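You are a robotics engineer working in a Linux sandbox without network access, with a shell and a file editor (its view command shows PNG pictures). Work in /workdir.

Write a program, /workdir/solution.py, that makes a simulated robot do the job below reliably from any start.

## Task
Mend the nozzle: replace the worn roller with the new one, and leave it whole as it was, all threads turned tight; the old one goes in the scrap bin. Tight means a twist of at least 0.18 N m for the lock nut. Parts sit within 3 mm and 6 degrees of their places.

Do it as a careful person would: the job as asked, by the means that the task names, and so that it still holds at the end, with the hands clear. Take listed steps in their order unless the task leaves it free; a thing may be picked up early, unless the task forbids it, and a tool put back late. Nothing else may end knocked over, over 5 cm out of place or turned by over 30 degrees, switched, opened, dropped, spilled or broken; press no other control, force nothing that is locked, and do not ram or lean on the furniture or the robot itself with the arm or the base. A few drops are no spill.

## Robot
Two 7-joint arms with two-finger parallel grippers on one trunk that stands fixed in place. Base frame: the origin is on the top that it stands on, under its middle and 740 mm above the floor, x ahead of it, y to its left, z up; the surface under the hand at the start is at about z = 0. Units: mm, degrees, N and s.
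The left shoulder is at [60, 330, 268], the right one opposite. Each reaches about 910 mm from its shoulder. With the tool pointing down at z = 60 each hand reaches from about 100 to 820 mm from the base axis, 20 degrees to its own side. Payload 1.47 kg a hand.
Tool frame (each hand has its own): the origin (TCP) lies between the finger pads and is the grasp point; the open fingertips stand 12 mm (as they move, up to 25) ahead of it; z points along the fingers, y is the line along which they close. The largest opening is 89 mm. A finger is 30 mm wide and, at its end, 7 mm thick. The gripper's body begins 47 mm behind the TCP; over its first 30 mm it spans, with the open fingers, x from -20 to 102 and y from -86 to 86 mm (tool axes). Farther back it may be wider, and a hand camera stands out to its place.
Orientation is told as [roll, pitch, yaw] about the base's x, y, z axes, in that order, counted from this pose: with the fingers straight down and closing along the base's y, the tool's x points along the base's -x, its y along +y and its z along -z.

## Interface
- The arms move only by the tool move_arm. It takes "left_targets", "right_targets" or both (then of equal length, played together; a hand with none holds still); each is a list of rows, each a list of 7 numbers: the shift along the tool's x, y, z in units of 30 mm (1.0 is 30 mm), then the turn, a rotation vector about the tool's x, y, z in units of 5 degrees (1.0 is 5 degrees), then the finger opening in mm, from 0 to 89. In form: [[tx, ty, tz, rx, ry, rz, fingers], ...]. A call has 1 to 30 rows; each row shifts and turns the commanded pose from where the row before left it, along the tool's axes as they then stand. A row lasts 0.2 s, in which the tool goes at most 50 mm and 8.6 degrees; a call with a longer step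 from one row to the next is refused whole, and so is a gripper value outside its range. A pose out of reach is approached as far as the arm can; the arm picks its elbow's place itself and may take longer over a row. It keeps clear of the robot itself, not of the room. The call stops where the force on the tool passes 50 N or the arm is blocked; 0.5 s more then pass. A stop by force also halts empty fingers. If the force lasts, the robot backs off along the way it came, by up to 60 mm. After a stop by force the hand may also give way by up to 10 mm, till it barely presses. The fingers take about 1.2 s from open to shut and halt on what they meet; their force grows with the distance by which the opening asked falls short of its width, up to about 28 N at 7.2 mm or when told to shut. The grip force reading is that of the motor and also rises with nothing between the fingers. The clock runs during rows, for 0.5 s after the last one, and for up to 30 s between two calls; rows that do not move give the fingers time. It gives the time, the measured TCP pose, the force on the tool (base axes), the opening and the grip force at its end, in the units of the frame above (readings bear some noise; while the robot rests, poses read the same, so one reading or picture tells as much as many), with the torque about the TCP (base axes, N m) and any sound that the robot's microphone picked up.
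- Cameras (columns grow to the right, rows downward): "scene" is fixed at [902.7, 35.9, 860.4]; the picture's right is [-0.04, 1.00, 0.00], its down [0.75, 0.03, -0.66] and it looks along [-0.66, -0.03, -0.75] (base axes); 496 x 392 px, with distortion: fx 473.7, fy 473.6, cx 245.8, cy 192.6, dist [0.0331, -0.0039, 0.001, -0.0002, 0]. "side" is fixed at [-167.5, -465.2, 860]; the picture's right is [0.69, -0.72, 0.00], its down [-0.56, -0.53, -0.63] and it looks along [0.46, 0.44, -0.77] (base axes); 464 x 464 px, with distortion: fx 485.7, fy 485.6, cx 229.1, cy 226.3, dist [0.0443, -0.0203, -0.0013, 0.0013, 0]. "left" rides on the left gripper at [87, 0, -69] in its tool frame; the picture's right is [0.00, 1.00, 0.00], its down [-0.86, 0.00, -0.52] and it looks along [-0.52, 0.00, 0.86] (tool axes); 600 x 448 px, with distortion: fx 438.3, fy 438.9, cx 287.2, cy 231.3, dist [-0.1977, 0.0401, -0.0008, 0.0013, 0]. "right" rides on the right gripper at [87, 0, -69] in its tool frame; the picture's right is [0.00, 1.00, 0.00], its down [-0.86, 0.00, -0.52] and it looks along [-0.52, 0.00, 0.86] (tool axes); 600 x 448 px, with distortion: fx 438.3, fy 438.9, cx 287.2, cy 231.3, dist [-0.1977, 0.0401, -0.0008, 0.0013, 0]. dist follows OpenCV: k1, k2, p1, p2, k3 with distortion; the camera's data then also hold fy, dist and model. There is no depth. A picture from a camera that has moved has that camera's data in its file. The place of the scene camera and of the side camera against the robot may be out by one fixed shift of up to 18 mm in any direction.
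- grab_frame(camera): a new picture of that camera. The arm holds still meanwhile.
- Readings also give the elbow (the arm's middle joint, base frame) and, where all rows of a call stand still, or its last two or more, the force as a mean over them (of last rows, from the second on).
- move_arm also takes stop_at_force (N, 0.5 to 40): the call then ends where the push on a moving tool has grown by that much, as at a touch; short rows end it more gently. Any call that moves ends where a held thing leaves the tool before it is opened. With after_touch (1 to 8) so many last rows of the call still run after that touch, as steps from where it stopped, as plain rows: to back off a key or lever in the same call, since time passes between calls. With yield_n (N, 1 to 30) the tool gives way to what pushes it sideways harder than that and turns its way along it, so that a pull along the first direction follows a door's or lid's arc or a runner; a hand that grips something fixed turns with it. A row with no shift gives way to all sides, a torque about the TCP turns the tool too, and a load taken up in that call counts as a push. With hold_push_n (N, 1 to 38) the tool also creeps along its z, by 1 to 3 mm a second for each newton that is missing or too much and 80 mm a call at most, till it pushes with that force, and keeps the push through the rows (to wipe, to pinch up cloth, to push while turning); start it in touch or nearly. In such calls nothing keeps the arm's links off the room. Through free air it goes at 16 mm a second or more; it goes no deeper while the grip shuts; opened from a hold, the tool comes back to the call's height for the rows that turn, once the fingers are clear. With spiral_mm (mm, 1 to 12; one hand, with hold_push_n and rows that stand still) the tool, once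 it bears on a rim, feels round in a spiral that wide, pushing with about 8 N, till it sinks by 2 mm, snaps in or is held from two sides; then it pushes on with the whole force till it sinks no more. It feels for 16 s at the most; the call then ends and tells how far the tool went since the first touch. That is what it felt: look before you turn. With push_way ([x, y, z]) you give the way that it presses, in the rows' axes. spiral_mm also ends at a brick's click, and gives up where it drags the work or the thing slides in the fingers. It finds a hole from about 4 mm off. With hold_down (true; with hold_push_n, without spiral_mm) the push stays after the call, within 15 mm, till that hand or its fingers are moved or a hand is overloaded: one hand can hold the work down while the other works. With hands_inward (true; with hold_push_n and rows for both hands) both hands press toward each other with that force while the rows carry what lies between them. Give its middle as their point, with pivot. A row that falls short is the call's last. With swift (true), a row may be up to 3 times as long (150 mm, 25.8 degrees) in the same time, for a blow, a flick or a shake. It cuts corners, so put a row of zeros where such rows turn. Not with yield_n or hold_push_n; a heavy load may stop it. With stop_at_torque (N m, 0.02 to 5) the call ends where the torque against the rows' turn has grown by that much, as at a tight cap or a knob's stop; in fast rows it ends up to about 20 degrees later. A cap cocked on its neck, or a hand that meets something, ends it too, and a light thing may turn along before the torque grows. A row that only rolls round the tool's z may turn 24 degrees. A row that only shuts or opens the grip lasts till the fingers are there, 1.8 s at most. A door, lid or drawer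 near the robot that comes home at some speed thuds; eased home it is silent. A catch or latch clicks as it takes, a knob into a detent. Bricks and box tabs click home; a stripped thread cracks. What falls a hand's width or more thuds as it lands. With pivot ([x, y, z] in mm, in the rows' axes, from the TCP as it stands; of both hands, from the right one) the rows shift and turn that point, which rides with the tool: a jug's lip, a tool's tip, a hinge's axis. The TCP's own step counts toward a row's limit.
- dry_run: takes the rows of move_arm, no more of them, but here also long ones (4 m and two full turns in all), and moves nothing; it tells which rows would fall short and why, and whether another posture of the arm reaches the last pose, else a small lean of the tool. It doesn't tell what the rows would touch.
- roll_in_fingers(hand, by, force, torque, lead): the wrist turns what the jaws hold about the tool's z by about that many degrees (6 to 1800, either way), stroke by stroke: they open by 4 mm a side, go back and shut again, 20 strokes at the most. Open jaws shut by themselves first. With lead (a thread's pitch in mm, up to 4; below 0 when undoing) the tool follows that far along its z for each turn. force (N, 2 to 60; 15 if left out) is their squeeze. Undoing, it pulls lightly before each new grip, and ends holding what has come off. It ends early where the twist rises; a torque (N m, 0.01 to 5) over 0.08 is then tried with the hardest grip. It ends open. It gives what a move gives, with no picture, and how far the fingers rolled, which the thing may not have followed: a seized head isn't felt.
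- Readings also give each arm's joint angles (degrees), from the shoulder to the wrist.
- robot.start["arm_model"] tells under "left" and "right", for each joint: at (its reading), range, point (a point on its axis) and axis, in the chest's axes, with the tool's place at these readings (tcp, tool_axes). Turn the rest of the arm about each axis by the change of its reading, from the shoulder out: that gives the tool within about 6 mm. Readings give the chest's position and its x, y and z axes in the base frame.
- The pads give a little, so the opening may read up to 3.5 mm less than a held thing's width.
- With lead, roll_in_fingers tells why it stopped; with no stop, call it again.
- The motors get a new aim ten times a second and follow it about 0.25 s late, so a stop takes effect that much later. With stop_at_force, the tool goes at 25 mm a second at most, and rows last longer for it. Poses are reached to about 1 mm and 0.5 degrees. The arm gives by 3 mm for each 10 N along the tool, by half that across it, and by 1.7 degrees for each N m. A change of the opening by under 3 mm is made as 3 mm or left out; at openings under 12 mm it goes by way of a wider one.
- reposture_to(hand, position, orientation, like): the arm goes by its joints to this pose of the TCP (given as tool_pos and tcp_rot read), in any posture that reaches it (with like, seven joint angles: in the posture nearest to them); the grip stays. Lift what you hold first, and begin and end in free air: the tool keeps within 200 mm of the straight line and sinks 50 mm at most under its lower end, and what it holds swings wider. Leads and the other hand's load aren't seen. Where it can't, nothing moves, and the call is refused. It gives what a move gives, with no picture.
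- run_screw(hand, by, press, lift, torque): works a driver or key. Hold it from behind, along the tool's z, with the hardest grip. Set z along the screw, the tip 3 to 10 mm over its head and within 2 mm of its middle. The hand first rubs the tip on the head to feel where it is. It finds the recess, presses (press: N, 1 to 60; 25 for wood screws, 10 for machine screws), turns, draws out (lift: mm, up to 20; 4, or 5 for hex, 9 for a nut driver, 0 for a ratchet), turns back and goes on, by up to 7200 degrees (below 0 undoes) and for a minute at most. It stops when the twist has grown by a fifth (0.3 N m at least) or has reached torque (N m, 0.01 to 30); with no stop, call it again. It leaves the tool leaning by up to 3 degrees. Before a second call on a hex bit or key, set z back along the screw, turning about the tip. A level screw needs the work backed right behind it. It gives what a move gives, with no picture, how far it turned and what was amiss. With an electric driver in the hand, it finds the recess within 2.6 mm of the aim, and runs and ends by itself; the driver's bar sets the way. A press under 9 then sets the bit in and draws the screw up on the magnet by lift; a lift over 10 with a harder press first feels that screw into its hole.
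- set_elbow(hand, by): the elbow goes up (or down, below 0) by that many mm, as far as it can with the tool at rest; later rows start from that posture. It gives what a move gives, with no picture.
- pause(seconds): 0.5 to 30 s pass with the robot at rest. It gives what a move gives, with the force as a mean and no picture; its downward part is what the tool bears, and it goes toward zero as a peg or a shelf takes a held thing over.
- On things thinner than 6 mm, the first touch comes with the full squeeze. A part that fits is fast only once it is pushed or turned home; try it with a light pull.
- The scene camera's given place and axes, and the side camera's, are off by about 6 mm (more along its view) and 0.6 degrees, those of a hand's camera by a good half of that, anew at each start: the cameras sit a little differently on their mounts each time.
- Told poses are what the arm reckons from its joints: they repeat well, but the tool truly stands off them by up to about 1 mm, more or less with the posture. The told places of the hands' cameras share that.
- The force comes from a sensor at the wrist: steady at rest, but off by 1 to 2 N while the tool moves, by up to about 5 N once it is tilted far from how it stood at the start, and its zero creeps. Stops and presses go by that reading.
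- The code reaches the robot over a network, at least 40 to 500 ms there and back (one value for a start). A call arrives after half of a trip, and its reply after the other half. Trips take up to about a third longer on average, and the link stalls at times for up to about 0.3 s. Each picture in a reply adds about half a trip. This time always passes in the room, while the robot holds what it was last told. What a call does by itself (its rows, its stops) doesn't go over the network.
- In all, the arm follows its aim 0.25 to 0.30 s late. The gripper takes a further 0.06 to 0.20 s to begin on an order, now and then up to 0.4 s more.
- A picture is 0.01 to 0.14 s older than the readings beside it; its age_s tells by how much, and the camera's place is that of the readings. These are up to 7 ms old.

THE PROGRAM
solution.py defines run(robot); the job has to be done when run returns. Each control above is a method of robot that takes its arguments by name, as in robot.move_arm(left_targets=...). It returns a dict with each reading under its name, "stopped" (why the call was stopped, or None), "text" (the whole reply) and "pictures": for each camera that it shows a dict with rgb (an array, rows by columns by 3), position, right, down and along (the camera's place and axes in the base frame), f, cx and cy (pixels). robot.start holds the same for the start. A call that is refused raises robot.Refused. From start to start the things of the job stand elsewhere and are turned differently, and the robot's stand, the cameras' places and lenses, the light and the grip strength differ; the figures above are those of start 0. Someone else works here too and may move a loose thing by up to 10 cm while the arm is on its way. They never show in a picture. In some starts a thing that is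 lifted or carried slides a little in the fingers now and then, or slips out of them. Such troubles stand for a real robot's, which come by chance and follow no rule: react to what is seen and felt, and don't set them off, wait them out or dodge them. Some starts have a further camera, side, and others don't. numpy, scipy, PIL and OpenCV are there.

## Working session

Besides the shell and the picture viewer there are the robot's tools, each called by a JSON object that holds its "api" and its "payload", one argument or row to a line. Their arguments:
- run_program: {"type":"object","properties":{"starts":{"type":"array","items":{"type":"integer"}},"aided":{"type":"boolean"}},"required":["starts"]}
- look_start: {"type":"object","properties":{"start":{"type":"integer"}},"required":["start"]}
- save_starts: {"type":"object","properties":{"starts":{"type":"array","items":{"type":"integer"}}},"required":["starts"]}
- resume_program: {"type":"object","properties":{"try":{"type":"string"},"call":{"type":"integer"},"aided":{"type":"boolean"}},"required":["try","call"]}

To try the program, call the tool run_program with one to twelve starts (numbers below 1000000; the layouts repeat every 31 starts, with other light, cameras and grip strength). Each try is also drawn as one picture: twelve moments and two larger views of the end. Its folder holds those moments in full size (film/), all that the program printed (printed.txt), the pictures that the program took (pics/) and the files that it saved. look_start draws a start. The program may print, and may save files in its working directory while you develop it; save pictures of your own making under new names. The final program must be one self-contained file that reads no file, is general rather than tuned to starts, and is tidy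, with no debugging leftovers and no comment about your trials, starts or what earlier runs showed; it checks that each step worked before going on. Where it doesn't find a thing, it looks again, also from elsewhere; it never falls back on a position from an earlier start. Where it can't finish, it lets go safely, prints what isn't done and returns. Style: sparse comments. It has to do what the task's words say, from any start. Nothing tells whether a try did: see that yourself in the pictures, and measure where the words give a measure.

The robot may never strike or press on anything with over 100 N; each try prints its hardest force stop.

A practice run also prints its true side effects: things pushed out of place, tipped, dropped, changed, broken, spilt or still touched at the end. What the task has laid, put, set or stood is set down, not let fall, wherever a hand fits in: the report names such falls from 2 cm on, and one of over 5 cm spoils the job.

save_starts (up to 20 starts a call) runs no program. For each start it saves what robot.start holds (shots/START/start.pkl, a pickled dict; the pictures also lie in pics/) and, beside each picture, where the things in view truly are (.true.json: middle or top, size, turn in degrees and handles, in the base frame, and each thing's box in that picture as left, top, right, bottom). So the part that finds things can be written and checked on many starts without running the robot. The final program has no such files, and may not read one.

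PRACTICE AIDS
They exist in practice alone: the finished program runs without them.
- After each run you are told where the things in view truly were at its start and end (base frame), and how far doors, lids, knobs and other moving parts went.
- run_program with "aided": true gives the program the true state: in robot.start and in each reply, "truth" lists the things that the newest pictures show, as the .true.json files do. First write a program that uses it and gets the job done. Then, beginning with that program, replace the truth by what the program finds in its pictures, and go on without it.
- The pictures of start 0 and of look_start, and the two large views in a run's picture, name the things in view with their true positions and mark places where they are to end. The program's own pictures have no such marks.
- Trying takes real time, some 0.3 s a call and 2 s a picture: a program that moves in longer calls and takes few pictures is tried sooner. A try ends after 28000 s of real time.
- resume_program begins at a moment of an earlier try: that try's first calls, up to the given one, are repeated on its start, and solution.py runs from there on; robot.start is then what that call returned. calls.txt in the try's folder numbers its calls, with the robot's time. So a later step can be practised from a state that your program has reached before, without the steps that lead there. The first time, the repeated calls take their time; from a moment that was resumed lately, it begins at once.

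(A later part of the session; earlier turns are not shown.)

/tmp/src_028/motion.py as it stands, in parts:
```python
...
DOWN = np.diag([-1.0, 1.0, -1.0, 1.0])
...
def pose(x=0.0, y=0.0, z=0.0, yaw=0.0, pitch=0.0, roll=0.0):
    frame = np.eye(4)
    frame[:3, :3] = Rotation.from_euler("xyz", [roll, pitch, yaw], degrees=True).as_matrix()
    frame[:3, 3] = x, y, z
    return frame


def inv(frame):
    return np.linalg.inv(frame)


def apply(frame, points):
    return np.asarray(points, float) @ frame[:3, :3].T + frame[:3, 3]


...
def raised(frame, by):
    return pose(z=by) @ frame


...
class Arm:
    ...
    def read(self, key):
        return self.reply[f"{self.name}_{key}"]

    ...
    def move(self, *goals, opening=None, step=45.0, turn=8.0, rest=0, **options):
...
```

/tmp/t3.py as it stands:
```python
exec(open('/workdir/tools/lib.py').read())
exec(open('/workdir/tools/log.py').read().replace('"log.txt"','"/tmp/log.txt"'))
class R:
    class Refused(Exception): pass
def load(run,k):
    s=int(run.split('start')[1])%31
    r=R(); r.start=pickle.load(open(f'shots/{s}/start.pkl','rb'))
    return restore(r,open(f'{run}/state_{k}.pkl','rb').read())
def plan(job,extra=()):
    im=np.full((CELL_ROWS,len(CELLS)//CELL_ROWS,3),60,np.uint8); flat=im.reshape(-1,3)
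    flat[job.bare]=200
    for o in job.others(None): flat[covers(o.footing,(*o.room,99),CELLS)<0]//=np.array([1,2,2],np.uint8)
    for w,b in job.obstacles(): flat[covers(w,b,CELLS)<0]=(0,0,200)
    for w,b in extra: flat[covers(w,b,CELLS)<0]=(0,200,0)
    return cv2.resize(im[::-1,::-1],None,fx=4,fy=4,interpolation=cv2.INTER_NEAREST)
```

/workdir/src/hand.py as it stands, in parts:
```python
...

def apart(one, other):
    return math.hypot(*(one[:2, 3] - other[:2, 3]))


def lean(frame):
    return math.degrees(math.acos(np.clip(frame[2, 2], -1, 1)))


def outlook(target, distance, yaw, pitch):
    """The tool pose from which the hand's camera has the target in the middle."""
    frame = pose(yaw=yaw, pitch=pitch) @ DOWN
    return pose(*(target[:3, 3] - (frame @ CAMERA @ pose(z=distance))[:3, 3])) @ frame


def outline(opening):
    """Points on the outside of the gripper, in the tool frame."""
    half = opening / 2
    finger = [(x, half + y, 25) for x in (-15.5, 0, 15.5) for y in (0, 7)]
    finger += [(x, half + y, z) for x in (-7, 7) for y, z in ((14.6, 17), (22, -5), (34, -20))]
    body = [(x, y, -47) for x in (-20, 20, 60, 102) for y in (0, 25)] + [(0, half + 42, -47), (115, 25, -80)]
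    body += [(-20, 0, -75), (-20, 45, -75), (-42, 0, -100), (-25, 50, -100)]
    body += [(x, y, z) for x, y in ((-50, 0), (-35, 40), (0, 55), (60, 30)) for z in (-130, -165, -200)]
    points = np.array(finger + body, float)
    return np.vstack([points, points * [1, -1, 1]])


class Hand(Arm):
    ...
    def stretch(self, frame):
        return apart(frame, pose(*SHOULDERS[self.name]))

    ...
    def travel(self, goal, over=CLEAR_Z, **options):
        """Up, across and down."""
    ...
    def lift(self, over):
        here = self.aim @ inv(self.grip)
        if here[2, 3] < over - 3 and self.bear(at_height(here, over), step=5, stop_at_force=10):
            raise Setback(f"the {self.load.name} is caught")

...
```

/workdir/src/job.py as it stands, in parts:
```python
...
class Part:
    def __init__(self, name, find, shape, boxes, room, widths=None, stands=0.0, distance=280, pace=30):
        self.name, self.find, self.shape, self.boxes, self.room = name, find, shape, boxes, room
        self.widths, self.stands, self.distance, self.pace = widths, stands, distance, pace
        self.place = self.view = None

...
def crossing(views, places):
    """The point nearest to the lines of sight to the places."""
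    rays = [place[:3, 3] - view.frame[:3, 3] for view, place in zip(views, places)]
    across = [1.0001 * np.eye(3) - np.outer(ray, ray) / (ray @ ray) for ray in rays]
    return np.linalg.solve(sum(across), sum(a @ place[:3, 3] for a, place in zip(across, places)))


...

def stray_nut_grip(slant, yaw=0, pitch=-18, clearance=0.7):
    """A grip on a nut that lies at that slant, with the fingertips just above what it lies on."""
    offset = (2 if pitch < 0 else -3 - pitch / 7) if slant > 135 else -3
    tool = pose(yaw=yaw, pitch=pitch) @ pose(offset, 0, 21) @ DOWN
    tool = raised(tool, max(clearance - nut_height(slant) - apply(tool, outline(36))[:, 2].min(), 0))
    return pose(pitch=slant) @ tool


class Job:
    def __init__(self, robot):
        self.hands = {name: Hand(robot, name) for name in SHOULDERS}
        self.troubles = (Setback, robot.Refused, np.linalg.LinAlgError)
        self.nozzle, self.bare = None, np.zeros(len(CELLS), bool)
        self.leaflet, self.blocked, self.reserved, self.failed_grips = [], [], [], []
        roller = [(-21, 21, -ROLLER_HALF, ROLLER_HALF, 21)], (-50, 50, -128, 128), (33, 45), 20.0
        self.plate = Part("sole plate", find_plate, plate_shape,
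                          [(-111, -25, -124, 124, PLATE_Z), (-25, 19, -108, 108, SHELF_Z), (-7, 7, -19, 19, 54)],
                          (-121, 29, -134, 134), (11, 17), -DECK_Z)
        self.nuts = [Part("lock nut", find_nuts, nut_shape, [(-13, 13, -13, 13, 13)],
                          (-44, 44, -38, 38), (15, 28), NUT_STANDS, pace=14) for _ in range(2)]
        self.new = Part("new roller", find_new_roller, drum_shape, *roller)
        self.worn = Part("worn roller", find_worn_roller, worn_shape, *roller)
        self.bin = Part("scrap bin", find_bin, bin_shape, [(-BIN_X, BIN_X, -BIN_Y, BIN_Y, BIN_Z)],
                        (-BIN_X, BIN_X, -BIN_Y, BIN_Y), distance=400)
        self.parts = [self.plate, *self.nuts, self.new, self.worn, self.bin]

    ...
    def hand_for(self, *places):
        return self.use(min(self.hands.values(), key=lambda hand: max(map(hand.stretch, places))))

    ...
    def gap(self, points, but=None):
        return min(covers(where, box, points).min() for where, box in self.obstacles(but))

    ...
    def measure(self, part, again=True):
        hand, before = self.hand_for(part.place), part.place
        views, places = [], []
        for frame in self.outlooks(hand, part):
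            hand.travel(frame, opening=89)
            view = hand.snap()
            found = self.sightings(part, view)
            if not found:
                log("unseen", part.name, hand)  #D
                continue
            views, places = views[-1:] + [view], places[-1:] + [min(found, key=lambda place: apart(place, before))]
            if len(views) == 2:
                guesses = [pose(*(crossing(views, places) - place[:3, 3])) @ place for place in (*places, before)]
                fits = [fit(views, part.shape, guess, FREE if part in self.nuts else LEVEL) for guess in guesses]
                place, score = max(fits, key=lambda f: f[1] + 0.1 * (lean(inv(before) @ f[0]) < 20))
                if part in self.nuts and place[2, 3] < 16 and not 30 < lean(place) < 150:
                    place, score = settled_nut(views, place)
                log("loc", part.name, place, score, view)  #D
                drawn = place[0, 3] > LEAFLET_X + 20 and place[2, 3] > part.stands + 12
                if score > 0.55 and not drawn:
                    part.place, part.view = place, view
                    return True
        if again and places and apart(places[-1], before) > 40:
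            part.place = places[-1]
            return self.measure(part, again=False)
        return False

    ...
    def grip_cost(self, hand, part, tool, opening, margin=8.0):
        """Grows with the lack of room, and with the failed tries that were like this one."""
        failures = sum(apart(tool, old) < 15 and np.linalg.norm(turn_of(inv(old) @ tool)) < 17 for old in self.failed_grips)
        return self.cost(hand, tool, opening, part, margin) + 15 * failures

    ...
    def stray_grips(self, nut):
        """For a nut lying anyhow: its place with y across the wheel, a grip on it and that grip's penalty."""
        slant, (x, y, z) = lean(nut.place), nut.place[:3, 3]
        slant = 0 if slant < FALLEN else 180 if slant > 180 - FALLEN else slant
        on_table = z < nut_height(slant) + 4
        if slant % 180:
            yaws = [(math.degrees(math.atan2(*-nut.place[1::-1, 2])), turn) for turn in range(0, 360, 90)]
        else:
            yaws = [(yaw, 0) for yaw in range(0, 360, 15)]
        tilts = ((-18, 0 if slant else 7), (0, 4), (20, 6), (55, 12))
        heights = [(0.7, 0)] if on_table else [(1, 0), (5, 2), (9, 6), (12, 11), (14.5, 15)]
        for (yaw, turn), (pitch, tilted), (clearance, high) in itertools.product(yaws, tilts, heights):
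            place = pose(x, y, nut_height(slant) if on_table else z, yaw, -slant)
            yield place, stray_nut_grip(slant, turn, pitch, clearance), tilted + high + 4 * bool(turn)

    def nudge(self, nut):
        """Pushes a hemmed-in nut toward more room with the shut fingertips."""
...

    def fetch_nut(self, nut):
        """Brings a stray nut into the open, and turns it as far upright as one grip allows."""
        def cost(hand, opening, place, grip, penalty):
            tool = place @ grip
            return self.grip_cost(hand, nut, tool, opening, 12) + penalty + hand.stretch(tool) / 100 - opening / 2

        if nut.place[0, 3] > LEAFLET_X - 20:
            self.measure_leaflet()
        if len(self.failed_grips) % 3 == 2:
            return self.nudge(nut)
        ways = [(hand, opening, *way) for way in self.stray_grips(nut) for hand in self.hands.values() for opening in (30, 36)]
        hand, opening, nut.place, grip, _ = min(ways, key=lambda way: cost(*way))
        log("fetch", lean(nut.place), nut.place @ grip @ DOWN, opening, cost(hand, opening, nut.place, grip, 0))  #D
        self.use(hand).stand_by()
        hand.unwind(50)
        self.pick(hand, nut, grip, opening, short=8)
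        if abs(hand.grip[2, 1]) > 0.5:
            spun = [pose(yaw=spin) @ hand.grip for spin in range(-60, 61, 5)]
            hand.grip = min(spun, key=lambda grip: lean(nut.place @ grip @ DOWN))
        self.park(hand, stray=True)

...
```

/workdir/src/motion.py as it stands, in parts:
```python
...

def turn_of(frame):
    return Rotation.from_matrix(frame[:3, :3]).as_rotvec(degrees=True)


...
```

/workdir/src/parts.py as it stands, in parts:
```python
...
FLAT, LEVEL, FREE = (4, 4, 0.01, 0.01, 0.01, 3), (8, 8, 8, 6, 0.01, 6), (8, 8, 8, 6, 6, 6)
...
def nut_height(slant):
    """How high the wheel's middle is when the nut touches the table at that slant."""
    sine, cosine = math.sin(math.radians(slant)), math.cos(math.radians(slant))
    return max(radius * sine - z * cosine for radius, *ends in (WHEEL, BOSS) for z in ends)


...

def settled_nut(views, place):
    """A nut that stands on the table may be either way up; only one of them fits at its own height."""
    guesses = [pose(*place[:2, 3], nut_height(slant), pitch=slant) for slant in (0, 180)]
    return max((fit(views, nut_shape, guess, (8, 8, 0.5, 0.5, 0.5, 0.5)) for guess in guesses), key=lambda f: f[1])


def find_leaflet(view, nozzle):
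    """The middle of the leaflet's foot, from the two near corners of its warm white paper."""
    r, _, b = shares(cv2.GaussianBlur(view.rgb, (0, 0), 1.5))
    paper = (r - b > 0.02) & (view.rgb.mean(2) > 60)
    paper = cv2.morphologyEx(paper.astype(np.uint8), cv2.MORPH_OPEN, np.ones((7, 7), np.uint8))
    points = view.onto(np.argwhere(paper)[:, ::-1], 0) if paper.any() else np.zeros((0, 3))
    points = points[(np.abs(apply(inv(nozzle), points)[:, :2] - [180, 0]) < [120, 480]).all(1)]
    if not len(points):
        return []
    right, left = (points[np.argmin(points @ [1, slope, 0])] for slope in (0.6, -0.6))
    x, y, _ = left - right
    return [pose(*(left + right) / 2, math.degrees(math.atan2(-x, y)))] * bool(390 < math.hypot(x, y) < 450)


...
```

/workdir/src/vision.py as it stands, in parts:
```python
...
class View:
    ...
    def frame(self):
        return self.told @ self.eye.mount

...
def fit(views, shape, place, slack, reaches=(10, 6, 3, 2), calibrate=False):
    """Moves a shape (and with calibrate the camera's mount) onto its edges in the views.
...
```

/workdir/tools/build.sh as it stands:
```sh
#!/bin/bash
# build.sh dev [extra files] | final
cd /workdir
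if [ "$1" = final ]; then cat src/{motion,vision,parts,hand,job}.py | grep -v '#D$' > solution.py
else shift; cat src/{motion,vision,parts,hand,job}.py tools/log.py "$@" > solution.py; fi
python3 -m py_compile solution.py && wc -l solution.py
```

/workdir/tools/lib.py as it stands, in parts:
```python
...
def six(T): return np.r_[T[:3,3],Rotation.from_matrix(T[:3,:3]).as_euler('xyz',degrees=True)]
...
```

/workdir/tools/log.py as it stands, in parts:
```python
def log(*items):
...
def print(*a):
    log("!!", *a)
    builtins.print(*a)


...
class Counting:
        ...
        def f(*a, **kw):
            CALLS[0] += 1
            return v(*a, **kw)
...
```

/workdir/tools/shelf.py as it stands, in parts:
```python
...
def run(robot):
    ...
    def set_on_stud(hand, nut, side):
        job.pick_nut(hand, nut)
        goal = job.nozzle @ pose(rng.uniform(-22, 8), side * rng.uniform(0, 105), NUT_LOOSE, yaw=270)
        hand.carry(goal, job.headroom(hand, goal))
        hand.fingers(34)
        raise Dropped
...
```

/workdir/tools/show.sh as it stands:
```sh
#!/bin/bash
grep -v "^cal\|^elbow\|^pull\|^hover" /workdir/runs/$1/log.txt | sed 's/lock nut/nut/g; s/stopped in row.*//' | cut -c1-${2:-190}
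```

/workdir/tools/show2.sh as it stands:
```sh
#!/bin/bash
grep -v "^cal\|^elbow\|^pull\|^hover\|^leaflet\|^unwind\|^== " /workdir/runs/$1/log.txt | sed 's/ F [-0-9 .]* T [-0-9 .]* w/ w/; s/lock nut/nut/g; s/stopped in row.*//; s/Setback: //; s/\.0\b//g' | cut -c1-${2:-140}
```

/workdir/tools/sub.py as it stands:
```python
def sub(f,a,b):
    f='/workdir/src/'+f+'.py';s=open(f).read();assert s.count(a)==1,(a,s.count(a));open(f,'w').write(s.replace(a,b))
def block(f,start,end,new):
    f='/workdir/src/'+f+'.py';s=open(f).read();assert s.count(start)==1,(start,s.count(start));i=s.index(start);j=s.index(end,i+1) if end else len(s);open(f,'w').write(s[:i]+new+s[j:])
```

```bash
cd /workdir; cat > /tmp/e.py <<'EOF'
exec(open('tools/sub.py').read())
block('parts','def settled_nut','def find_leaflet','''def fit_nut(views, middle):
    """Tries all the ways that a nut can lie. Flat on the table, only one way up fits at its own height."""
    turns = [(0, 0), (0, 180), *itertools.product(range(0, 360, 45), (44, 90, 136))]
    place, score = max((fit(views, nut_shape, pose(*middle, *turn), FREE) for turn in turns),
                       key=lambda f: f[1] + 0.05 * (lean(f[0]) < 15))
    if place[2, 3] > 16 or 30 < lean(place) < 150:
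        return place, score
    guesses = [pose(*place[:2, 3], nut_height(slant), pitch=slant) for slant in (0, 180)]
    return max((fit(views, nut_shape, guess, (8, 8, 0.5, 0.5, 0.5, 0.5)) for guess in guesses), key=lambda f: f[1])


''')
block('job','                guesses = [pose(*(crossing','                log("loc"','''                middle = crossing(views, places)
                if part in self.nuts:
                    place, score = fit_nut(views, middle)
                else:
                    guesses = [pose(*(middle - place[:3, 3])) @ place for place in (*places, before)]
                    place, score = max((fit(views, part.shape, guess, LEVEL) for guess in guesses), key=lambda f: f[1])
''')
block('hand','def lean(frame)','def outlook','')
sub('motion','def turn_of(frame):','''def lean(frame):
    return math.degrees(math.acos(np.clip(frame[2, 2], -1, 1)))


def apart(one, other):
    return math.hypot(*(one[:2, 3] - other[:2, 3]))


def turn_of(frame):''')
block('hand','def apart(one','def outlook','')
sub('hand','for x in (-15.5, 0, 15.5) for y in (0, 7)]','for x in (-15.5, -8, 0, 8, 15.5) for y in (0, 7)]')
block('job','def stray_nut_grip','class Job','''def stray_nut_grip(slant, yaw=0, pitch=-18, clearance=0.7, aside=0):
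    """A grip on a nut that lies at that slant, with the fingertips just above what it lies on."""
    offset = (2 if pitch < 0 else -3 - pitch / 7) if slant > 135 else -3
    tool = pose(yaw=yaw, pitch=pitch) @ pose(offset + aside, 0, 21) @ DOWN
    tool = raised(tool, max(clearance - nut_height(slant) - apply(tool, outline(36))[:, 2].min(), 0))
    return pose(pitch=slant) @ tool


''')
block('job','        tilts = ((-18','    def fetch_nut','''        tilts = [(-18, 0 if slant else 7), (0, 4), (20, 6)] + [(55, 12)] * bool(on_table)
        shifts = [(0.7, 0)] if on_table else list(itertools.product((1, 9, 13), (0, -8, 13)))
        for (yaw, turn), (pitch, tilted), (clearance, aside) in itertools.product(yaws, tilts, shifts):
            place = pose(x, y, nut_height(slant) if on_table else z, yaw, -slant)
            penalty = tilted + 4 * bool(turn) + clearance + 2 * bool(aside)
            yield place, stray_nut_grip(slant, turn, pitch, clearance, aside), penalty

    def drag(self, nut):
        """Presses lightly on a hemmed-in nut with the shut fingertips, and draws it toward more room."""
        hand, middle = self.hand_for(nut.place), pose(*nut.place[:3, 3])
        rim = [(13 * math.cos(angle), 13 * math.sin(angle), -4) for angle in np.arange(0, 6.3, 0.5)]
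        ways = [middle @ pose(yaw=yaw) @ pose(x=20) @ pose(yaw=-yaw) for yaw in range(0, 360, 20)]
        way = max(ways, key=lambda way: sum(min(self.gap(apply(way, np.multiply(rim, share)), nut), 6) for share in (0, 1)))
        top = 25 + nut_height(180 - lean(nut.place))
        tools = [middle @ pose(yaw=yaw) @ pose(4, 0, top) @ DOWN for yaw in range(0, 360, 15)]
        tool = min(tools, key=lambda tool: self.grip_cost(hand, nut, tool, 0))
        self.failed_grips.append(tool)
        hand.travel(raised(tool, 30), opening=0)
        hand.move(raised(tool, 5), raised(tool, -6), step=2, stop_at_force=2)
        hand.move(raised(hand.aim, -1.2), rest=2)
        log("press", tool @ DOWN, way, hand)  #D
        hand.move(way @ inv(middle) @ hand.aim, step=2, stop_at_force=8)
        log("drag", hand)  #D
        hand.move(raised(hand.aim, 30), step=10)

''')
sub('job','return self.nudge(nut)','return self.drag(nut)')
EOF
python3 /tmp/e.py; sed -i 's/rng.uniform(-22, 8), side \* rng.uniform(0, 105)/rng.uniform(-22, 8), side * rng.uniform(0, 105)/' tools/shelf.py; tools/build.sh dev tools/shelf.py; cat > /tmp/t6.py <<'EOF'
exec(open('/tmp/t3.py').read())
import time
job=load('runs/030_start8',sorted(int(f.split('_')[-1][:-4]) for f in glob.glob('runs/030_start8/state*'))[0])
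nut=job.nuts[1]
for x,y,z,s in [(-6,35,49,0),(-11,31,49,0),(-6,-37,49,0),(-13,89,49,0),(0,-50,49,0),(-11,90,50,44),(-11,62,42.5,180)]:
    nut.place=job.nozzle@pose(x,y,z,90,s); t=time.time()
    cost=lambda hand,opening,place,grip,pen: job.grip_cost(hand,nut,place@grip,opening,12)+pen+hand.stretch(place@grip)/100-opening/2
    ways=[(hand,o,*w) for w in job.stray_grips(nut) for hand in job.hands.values() for o in (30,36)]
    w=min(ways,key=lambda w:cost(*w)); tool=w[2]@w[3]
    print((x,y,s),w[1],six(inv(job.nozzle)@tool@DOWN),'gap %.1f'%job.gap(apply(tool,outline(w[1])),nut),'t%.1f'%(time.time()-t))
EOF
python3 /tmp/t6.py
```

```text
1560 solution.py
(-6, 35, 0) 30 [   1.77   42.79   70.     -0.      0.   -134.92] gap -0.6 t2.2
(-11, 31, 0) 36 [ -15.36   30.99   74.69   -0.     20.   -179.92] gap -0.2 t2.1
(-6, -37, 0) 36 [  -3.77  -34.77   72.5    -0.     20.   -134.92] gap -1.8 t2.0
(-13, 89, 0) 36 [  1.37  80.73  74.69   0.    20.   -29.92] gap -0.0 t2.0
(0, -50, 0) 30 [   1.57  -47.27   72.5    -0.     20.   -119.92] gap 0.3 t2.1
(-11, 90, 44) 36 [  -1.66   90.     78.62   -0.    -18.   -180.  ] gap 0.1 t0.3
(-11, 62, 180) 36 [ -3.49  64.02  67.11   0.   -18.    15.08] gap 1.4 t2.0
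```

```bash
cd /workdir; cat > /tmp/e.py <<'EOF'
exec(open('tools/sub.py').read())
block('job','        tilts = [(-18','    def drag(','''        styles = [(0 if slant else 7, -18), (4, 0), (6, 20)]
        styles += [(12, 55)] if on_table else [(4 + high, 0, high, aside) for high in (2, 9, 13) for aside in (-9, 0, 14)]
        for (yaw, turn), (penalty, *style) in itertools.product(yaws, styles):
            place = pose(x, y, nut_height(slant) if on_table else z, yaw, -slant)
            yield place, stray_nut_grip(slant, turn, *style), penalty + 4 * bool(turn)

''')
EOF
python3 /tmp/e.py; python3 /tmp/t6.py;  tools/build.sh dev tools/shelf.py
```

```text
(-6, 35, 0) 30 [   2.47   43.5    70.     -0.      0.   -134.92] gap -0.0 t1.1
(-11, 31, 0) 36 [-15.22  32.12  69.76  -0.    20.   165.08] gap -2.7 t1.0
(-6, -37, 0) 30 [  -0.01  -26.6    70.     -0.      0.   -119.92] gap -2.0 t1.1
(-13, 89, 0) 36 [ -2.37  86.17  74.9    0.     0.   -14.92] gap -0.1 t1.1
(0, -50, 0) 36 [  5.49 -40.47  70.     0.    -0.    60.08] gap -1.3 t1.2
(-11, 90, 44) 36 [  -8.     90.     75.06   -0.     -0.   -180.  ] gap 0.1 t0.2
(-11, 62, 180) 36 [   0.59   65.12   64.     -0.      0.   -164.92] gap 0.5 t1.1
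1559 solution.py
```

{"api": "run_program", "payload": {
  "starts": [27,0,8,5],
  "aided": true
}}

```text
start 27: the program ran to its end; ended at 1098 s after 476 calls; force stops 0; side effects: none; picture: runs/031_start27/film.png
truly, at the start (base frame, mm): new roller middle [159.0, -163.0, 23.0], turned -33.0 degrees; sole plate middle [306.0, 170.0, 45.0], turned -90.0 degrees; lock nut middle [352.0, 246.0, 46.0], turned -90.0 degrees; lock nut middle [352.0, 94.0, 46.0], turned -90.0 degrees; worn roller middle [284.0, 170.0, 36.0], turned -90.0 degrees; scrap bin top [265.0, 495.0, 8.0], turned -90.0 degrees; leaflet middle [620.0, 129.0, 133.0], turned -89.0 degrees; scrap bin middle [265.0, 495.0, 35.0], turned -90.0 degrees; turbo nozzle middle [339.0, 170.0, 31.0], turned -90.0 degrees
truly, at the end (base frame, mm): new roller middle [159.0, -163.0, 23.0], turned -33.0 degrees; sole plate middle [306.0, 169.0, 45.0], turned -90.0 degrees; lock nut middle [409.0, 225.0, 10.0], turned -154.0 degrees; lock nut middle [352.0, 93.0, 46.0], turned -90.0 degrees; worn roller middle [284.0, 169.0, 36.0], turned -90.0 degrees; scrap bin top [265.0, 495.0, 8.0], turned -90.0 degrees; scrap bin middle [265.0, 495.0, 35.0], turned -90.0 degrees
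Setback: the fingers missed the lock nut.
Setback: the fingers can't get at the lock nut.
Setback: the fingers missed the lock nut.
Setback: the fingers can't get at the lock nut.
Setback: the fingers can't get at the lock nut.
Setback: the fingers can't get at the lock nut.
Setback: the fingers can't get at the lock nut.
Setback: the fingers can't get at the lock nut.

start 0: the program ran to its end; ended at 910 s after 409 calls; force stops 0; side effects: none; picture: runs/031_start0/film.png
truly, at the start (base frame, mm): new roller middle [277.0, -348.0, 23.0], turned 124.0 degrees; sole plate middle [306.0, 20.0, 45.0], turned -90.0 degrees; lock nut middle [352.0, 96.0, 46.0], turned -90.0 degrees; lock nut middle [352.0, -56.0, 46.0], turned -90.0 degrees; worn roller middle [284.0, 20.0, 36.0], turned -90.0 degrees; scrap bin top [265.0, 345.0, 8.0], turned -90.0 degrees; turbo nozzle middle [339.0, 20.0, 31.0], turned -90.0 degrees; scrap bin middle [265.0, 345.0, 35.0], turned -90.0 degrees; leaflet middle [581.0, 81.0, 133.0], turned -100.0 degrees
truly, at the end (base frame, mm): new roller middle [277.0, -348.0, 23.0], turned 124.0 degrees; sole plate middle [306.0, 19.0, 45.0], turned -90.0 degrees; lock nut middle [342.0, 54.0, 52.0], turned 135.0 degrees; lock nut middle [352.0, -56.0, 46.0], turned -90.0 degrees; worn roller middle [284.0, 19.0, 36.0], turned -90.0 degrees; scrap bin top [265.0, 345.0, 8.0], turned -90.0 degrees; scrap bin middle [265.0, 345.0, 35.0], turned -90.0 degrees
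Setback: the fingers missed the lock nut.
Setback: the fingers missed the lock nut.

start 8: the program ran to its end; ended at 1612 s after 811 calls; force stops 0; side effects: tn shell was pushed out of place; picture: runs/031_start8/film.png
truly, at the start (base frame, mm): new roller middle [226.0, -470.0, 24.0], turned 162.0 degrees; sole plate middle [306.0, -130.0, 45.0], turned -90.0 degrees; lock nut middle [352.0, -54.0, 46.0], turned -90.0 degrees; lock nut middle [352.0, -206.0, 46.0], turned -90.0 degrees; worn roller middle [284.0, -130.0, 36.0], turned -90.0 degrees; leaflet middle [603.0, -71.0, 133.0], turned -97.0 degrees; turbo nozzle middle [339.0, -130.0, 31.0], turned -90.0 degrees; scrap bin middle [265.0, 195.0, 35.0], turned -90.0 degrees
truly, at the end (base frame, mm): new roller middle [226.0, -470.0, 24.0], turned 162.0 degrees; sole plate middle [320.0, -132.0, 57.0], turned -98.0 degrees; lock nut middle [345.0, -73.0, 82.0], turned 90.0 degrees; lock nut middle [354.0, -214.0, 58.0], turned -98.0 degrees; worn roller middle [300.0, -129.0, 46.0], turned -99.0 degrees; scrap bin top [265.0, 195.0, 8.0], turned -90.0 degrees; scrap bin middle [265.0, 195.0, 35.0], turned -90.0 degrees
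Setback: the lock nut slipped out of the fingers.
Setback: the lock nut was held up on its way.
Setback: the lock nut is not to be seen.
Setback: the lock nut is not to be seen.
Setback: the lock nut is not to be seen.
Setback: the lock nut is not to be seen.
Setback: the lock nut is not to be seen.
Setback: the lock nut is not to be seen.

start 5: the program ran to its end; ended at 1097 s after 502 calls; force stops 0; side effects: none; picture: runs/031_start5/film.png
truly, at the start (base frame, mm): new roller middle [154.0, -172.0, 23.0], turned -36.0 degrees; sole plate middle [306.0, 70.0, 45.0], turned -90.0 degrees; lock nut middle [352.0, 146.0, 46.0], turned -90.0 degrees; lock nut middle [352.0, -6.0, 46.0], turned -90.0 degrees; worn roller middle [284.0, 70.0, 36.0], turned -90.0 degrees; scrap bin top [265.0, 395.0, 8.0], turned -90.0 degrees; scrap bin middle [265.0, 395.0, 35.0], turned -90.0 degrees; leaflet middle [567.0, 79.0, 133.0], turned -93.0 degrees; turbo nozzle middle [339.0, 70.0, 31.0], turned -90.0 degrees
truly, at the end (base frame, mm): new roller middle [154.0, -172.0, 23.0], turned -36.0 degrees; sole plate middle [307.0, 71.0, 45.0], turned -90.0 degrees; lock nut middle [342.0, 102.0, 46.0], turned -177.0 degrees; lock nut middle [353.0, -6.0, 46.0], turned -90.0 degrees; worn roller middle [285.0, 71.0, 36.0], turned -90.0 degrees; scrap bin top [265.0, 395.0, 8.0], turned -90.0 degrees; scrap bin middle [265.0, 395.0, 35.0], turned -90.0 degrees
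Setback: the fingers can't get at the lock nut.
Setback: the fingers can't get at the lock nut.
Setback: the lock nut slipped out of the fingers.
Setback: the lock nut slipped out of the fingers.
Setback: the lock nut slipped out of the fingers.
Setback: the fingers missed the lock nut.
Setback: the fingers missed the lock nut.
Setback: the lock nut slipped out of the fingers.
```

```bash
cd /workdir; for s in 27 0 5; do echo "=== $s"; tools/show2.sh 031_start$s 120 | grep -A1 "TRUE drop\|^drag" | grep "TRUE\|drag" | cut -c1-80; done; echo === 8; tools/show2.sh 031_start8 170 | grep -v "^unseen\|^hint" | head -40
```

```text
=== 27
TRUE drop 1 {(-8, 93, 47): 43, (0, -76, 46): 0}
drag [l t349 p 361.2 268.8 84.5 w0]
TRUE after {(-4, 93, 47): 43, (0, -76, 46): 0}
TRUE drop 2 {(-1, 34, 46): 0, (0, -76, 46): 0}
TRUE drop 3 {(-10, 54, 48): 47, (0, -76, 46): 0}
drag [l t605 p 368.7 221.3 84.7 w0]
TRUE after {(-10, 57, 46): 0, (0, -76, 46): 0}
drag [l t688 p 342.4 229 78.4 w0 STOP]
TRUE after {(-11, 58, 46): 0, (0, -76, 46): 0}
TRUE drop 4 {(-7, 36, 46): 0, (0, -76, 46): 0}
drag [l t845 p 362.5 216.1 78.4 w0]
TRUE after {(11, 42, 46): 0, (0, -76, 46): 0}
TRUE drop 5 {(0, 50, 50): 90, (0, -76, 46): 0}
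TRUE drop 6 {(57, 56, 10): 43, (0, -76, 46): 0}
=== 0
TRUE drop 1 {(113, 117, 13): 90, (1, -77, 46): 0}
TRUE drop 2 {(11, 53, 46): 0, (1, -77, 46): 0}
TRUE drop 3 {(13, 59, 46): 180, (1, -77, 46): 0}
TRUE drop 4 {(103, 42, 13): 90, (-0, -76, 46): 0}
TRUE drop 5 {(-10, 92, 46): 0, (-0, -76, 46): 0}
drag [l t826 p 364.3 106.7 79.9 w0]
TRUE after {(-2, 91, 46): 0, (1, -76, 46): 0}
TRUE drop 6 {(-10, 34, 52): 127, (-0, -76, 46): 0}
=== 5
TRUE drop 1 {(-6, 44, 46): 0, (0, -76, 46): 0}
TRUE drop 2 {(-8, 58, 47): 43, (0, -76, 46): 0}
drag [l t394 p 355 111 87.1 w0]
TRUE after {(-3, 48, 50): 90, (0, -76, 46): 0}
TRUE drop 3 {(10, 99, 50): 94, (0, -76, 46): 0}
TRUE drop 4 {(85, 53, 10): 43, (0, -76, 46): 0}
TRUE drop 5 {(-12, 14, 60): 33, (0, -76, 46): 0}
TRUE drop 6 {(-10, 32, 46): 180, (0, -76, 46): 0}
=== 8
loc nut <352.9 -53.8 50.3 / -1.6 -0 1.3> 0.85
park nut 0.12 [r t184 p 380 59.2 30.9 w25.1 STOP] <384 56 12.1 / 0 0 45> 3.3 0.1 (3.9 35.9 48.8 118.4 -39.7 43.7 -57.3)
loc nut <383.1 55 12.3 / 0 -0 0> 0.94
loc nut <383 55.2 12.4 / 0 -0 0> 0.94
pick nut [l t216 p 386.3 58.6 32.7 w36] 32.36
TRUE drop 1 {(12, 66, 46): 180, (-1, -77, 46): 0}
loc nut <365.8 -64.2 43.6 / -178.8 0.4 -180> 0.88
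fetch 180 <361.2 -64.2 67.4 / 0 -18 0> 36 -3.78
pick nut [r t264 p 360.6 -63.8 68 w35.6] 67.37
park nut 2.48 [r t289 p 400.1 -542.3 25.9 w25.7 STOP] <400 -520 13.4 / 180 -77 90> 36.93 58.7 (-34.2 44.6 -19.9 101.2 42.3 94.4 -166)
TRUE after {(48, -395, 13): 90, (-1, -77, 46): 0}
loc nut <402 -523 13.1 / -179.1 89 -90.5> 1
fetch 90.98 <402.3 -513.7 31.6 / 0 -18 -91.3> 36 -14.12
pick nut [r t311 p 402.4 -513.2 32 w36.3] 31.64
park nut -0.92 [r t332 p 400.2 -537.1 26.2 w25.1 STOP] <400 -520 13.2 / 0 -13 -90> 5.7 60 (-38.8 43.9 -14.2 101.7 40.1 93.2 -164.2)
TRUE after {(47, -393, 9): 0, (-1, -77, 46): 0}
loc nut <400.9 -523.4 12.3 / -0 -0 0> 0.98
pick nut [r t351 p 400.8 -518.9 33.1 w36] 32.33
TRUE drop 2 {(6, 47, 46): 0, (-1, -77, 46): 0}
loc nut <359.8 -82.9 49.6 / 0.5 -0.7 0.8> 0.93
fetch 0 <357.7 -80.8 70.6 / 0 0 -45> 36 -2.97
pick nut [r t392 p 357.1 -81 69.4 w36] 70.65
park nut 0.54 [r t412 p 409.1 114.8 32.5 w26 STOP] <408 112 12.1 / 0 0 -105> 5.82 0.22 (34.8 34.9 18.9 104.8 -15.5 42.8 -13.3)
TRUE after {(55, 243, 9): 0, (-1, -77, 46): 0}
loc nut <408.4 112.1 12.2 / 0 -0 0> 0.95
pick nut [l t440 p 408.4 116.9 32.9 w36] 32.16
TRUE drop 3 {(-14, 77, 50): 90, (-1, -77, 46): 0}
loc nut <344.2 -55.1 54.4 / -7.3 88.7 -45.7> 0.71
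fetch 88.75 <353.6 -62.6 75.4 / 0 -0 141.6> 30 0.8
pick nut [r t481 p 355.3 -63.5 75.9 w30.4] 75.43
park nut 5.73 [r t503 p 372.4 -399 42.5 w25.1 STOP] <372 -404 12.8 / -0 -46 90> 18.04 42.7 (-80.5 -42 101.4 157.5 2.1 28.9 106.4)
TRUE after {(16, -273, 10): 43, (0, -77, 46): 0}
loc nut <368.9 -404.3 13.1 / 4.2 44.3 -89.8> 1
fetch 44.45 <368 -413.6 32 / 0 -18 84.2> 36 -11.41
pick nut [r t526 p 367.8 -413.2 32.3 w36] 31.95
park nut -0.28 [r t550 p 365.5 -409.9 31.7 w26 STOP] <368 -404 12.1 / 0 0 -120> 0.03 26.5 (55.4 -21.2 -87.8 162.3 15.8 20 -107.1)
TRUE after {(16, -273, 9): 0, (0, -77, 46): 0}
loc nut <369.4 -403.8 12.3 / -0 0 0> 1
pick nut [r t569 p 369.7 -398.8 32 w36.3] 32.26
TRUE drop 4 {(-10, 90, 50): 90, (0, -77, 46): 0}
```

```bash
cd /workdir; tools/show.sh 031_start8 260 | sed -n '/TRUE drop 4/,$p' | grep -v "^unseen\|^hint\|^leaflet" | head -16; ls runs/031_start8/film
```

```text
TRUE drop 4 {(-10.0, 90.0, 50.0): 90, (0.0, -77.0, 46.0): 0}
== dropped 583 call 267
loc nut <343 -43.9 50.3 / 4.8 88.4 -93.3> 0.96
fetch 88.41 <352.3 -45.3 69.3 / -0 -18 171.9> 30 5.97
pick nut [r t609 p 352.4 -46.1 70.7 F 2 -1 2 T -0.04 -0.01 0.07 w29.1] 69.33
slip [r t622 p 354.1 -124.9 111.2 F 0 -0 0 T 0.04 0.03 0.01 w0.0 STOP] 
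!! Setback: the nut slipped out of the fingers.
TRUE after {(30.0, 31.0, 66.0): 174, (2.0, -84.0, 58.0): 6}
loc nut <384.1 -99.4 64.6 / 176 4.2 179.8> 0.93
fetch 180 <385.3 -94.9 88.4 / 0 -18 -105> 36 -12.75
pick nut [r t646 p 384.9 -93.6 87.8 F -0 0 -0 T 0.01 -0.04 0.04 w35.6] 88.36
park nut 2.99 [r t671 p 400.2 -419 26.1 F -0 0 1 T 0.01 -0.04 0.06 w26.0 STOP] <400 -440 13.4 / -180 -77 -90> 31.5 59.1 (-21 27 36.4 140.7 -74.8 78.3 166.3)
TRUE after {(45.0, -306.0, 13.0): 90, (2.0, -84.0, 58.0): 6}
loc nut <398.8 -438.9 14 / -179.7 88.9 88.2> 1
fetch 91.12 <398.5 -448.3 31.7 / -0 -18 88> 36 -14.41
pick nut [r t693 p 398.4 -448.5 32.3 F 0 0 -0 T 0.04 -0.02 0.01 w36.3] 31.65
00_0s.png
01_80s.png
02_140s.png
03_277s.png
04_441s.png
05_582s.png
06_715s.png
07_797s.png
08_1043s.png
09_1324s.png
10_1467s.png
11_1612s.png
```

```bash
cd /workdir; cat > /tmp/e.py <<'EOF'
exec(open('tools/sub.py').read())
sub('hand','step=5, stop_at_force=10)','step=5, stop_at_force=self.load.tug)')
sub('job','distance=280, pace=30):','distance=280, pace=30, tug=10):')
sub('job','self.widths, self.stands, self.distance, self.pace = widths, stands, distance, pace','self.widths, self.stands, self.distance, self.pace, self.tug = widths, stands, distance, pace, tug')
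sub('job','NUT_STANDS, pace=14)','NUT_STANDS, pace=14, tug=3.5)')
EOF
python3 /tmp/e.py; tools/build.sh dev; cp -r src /tmp/src_032
```

```text
1516 solution.py
```

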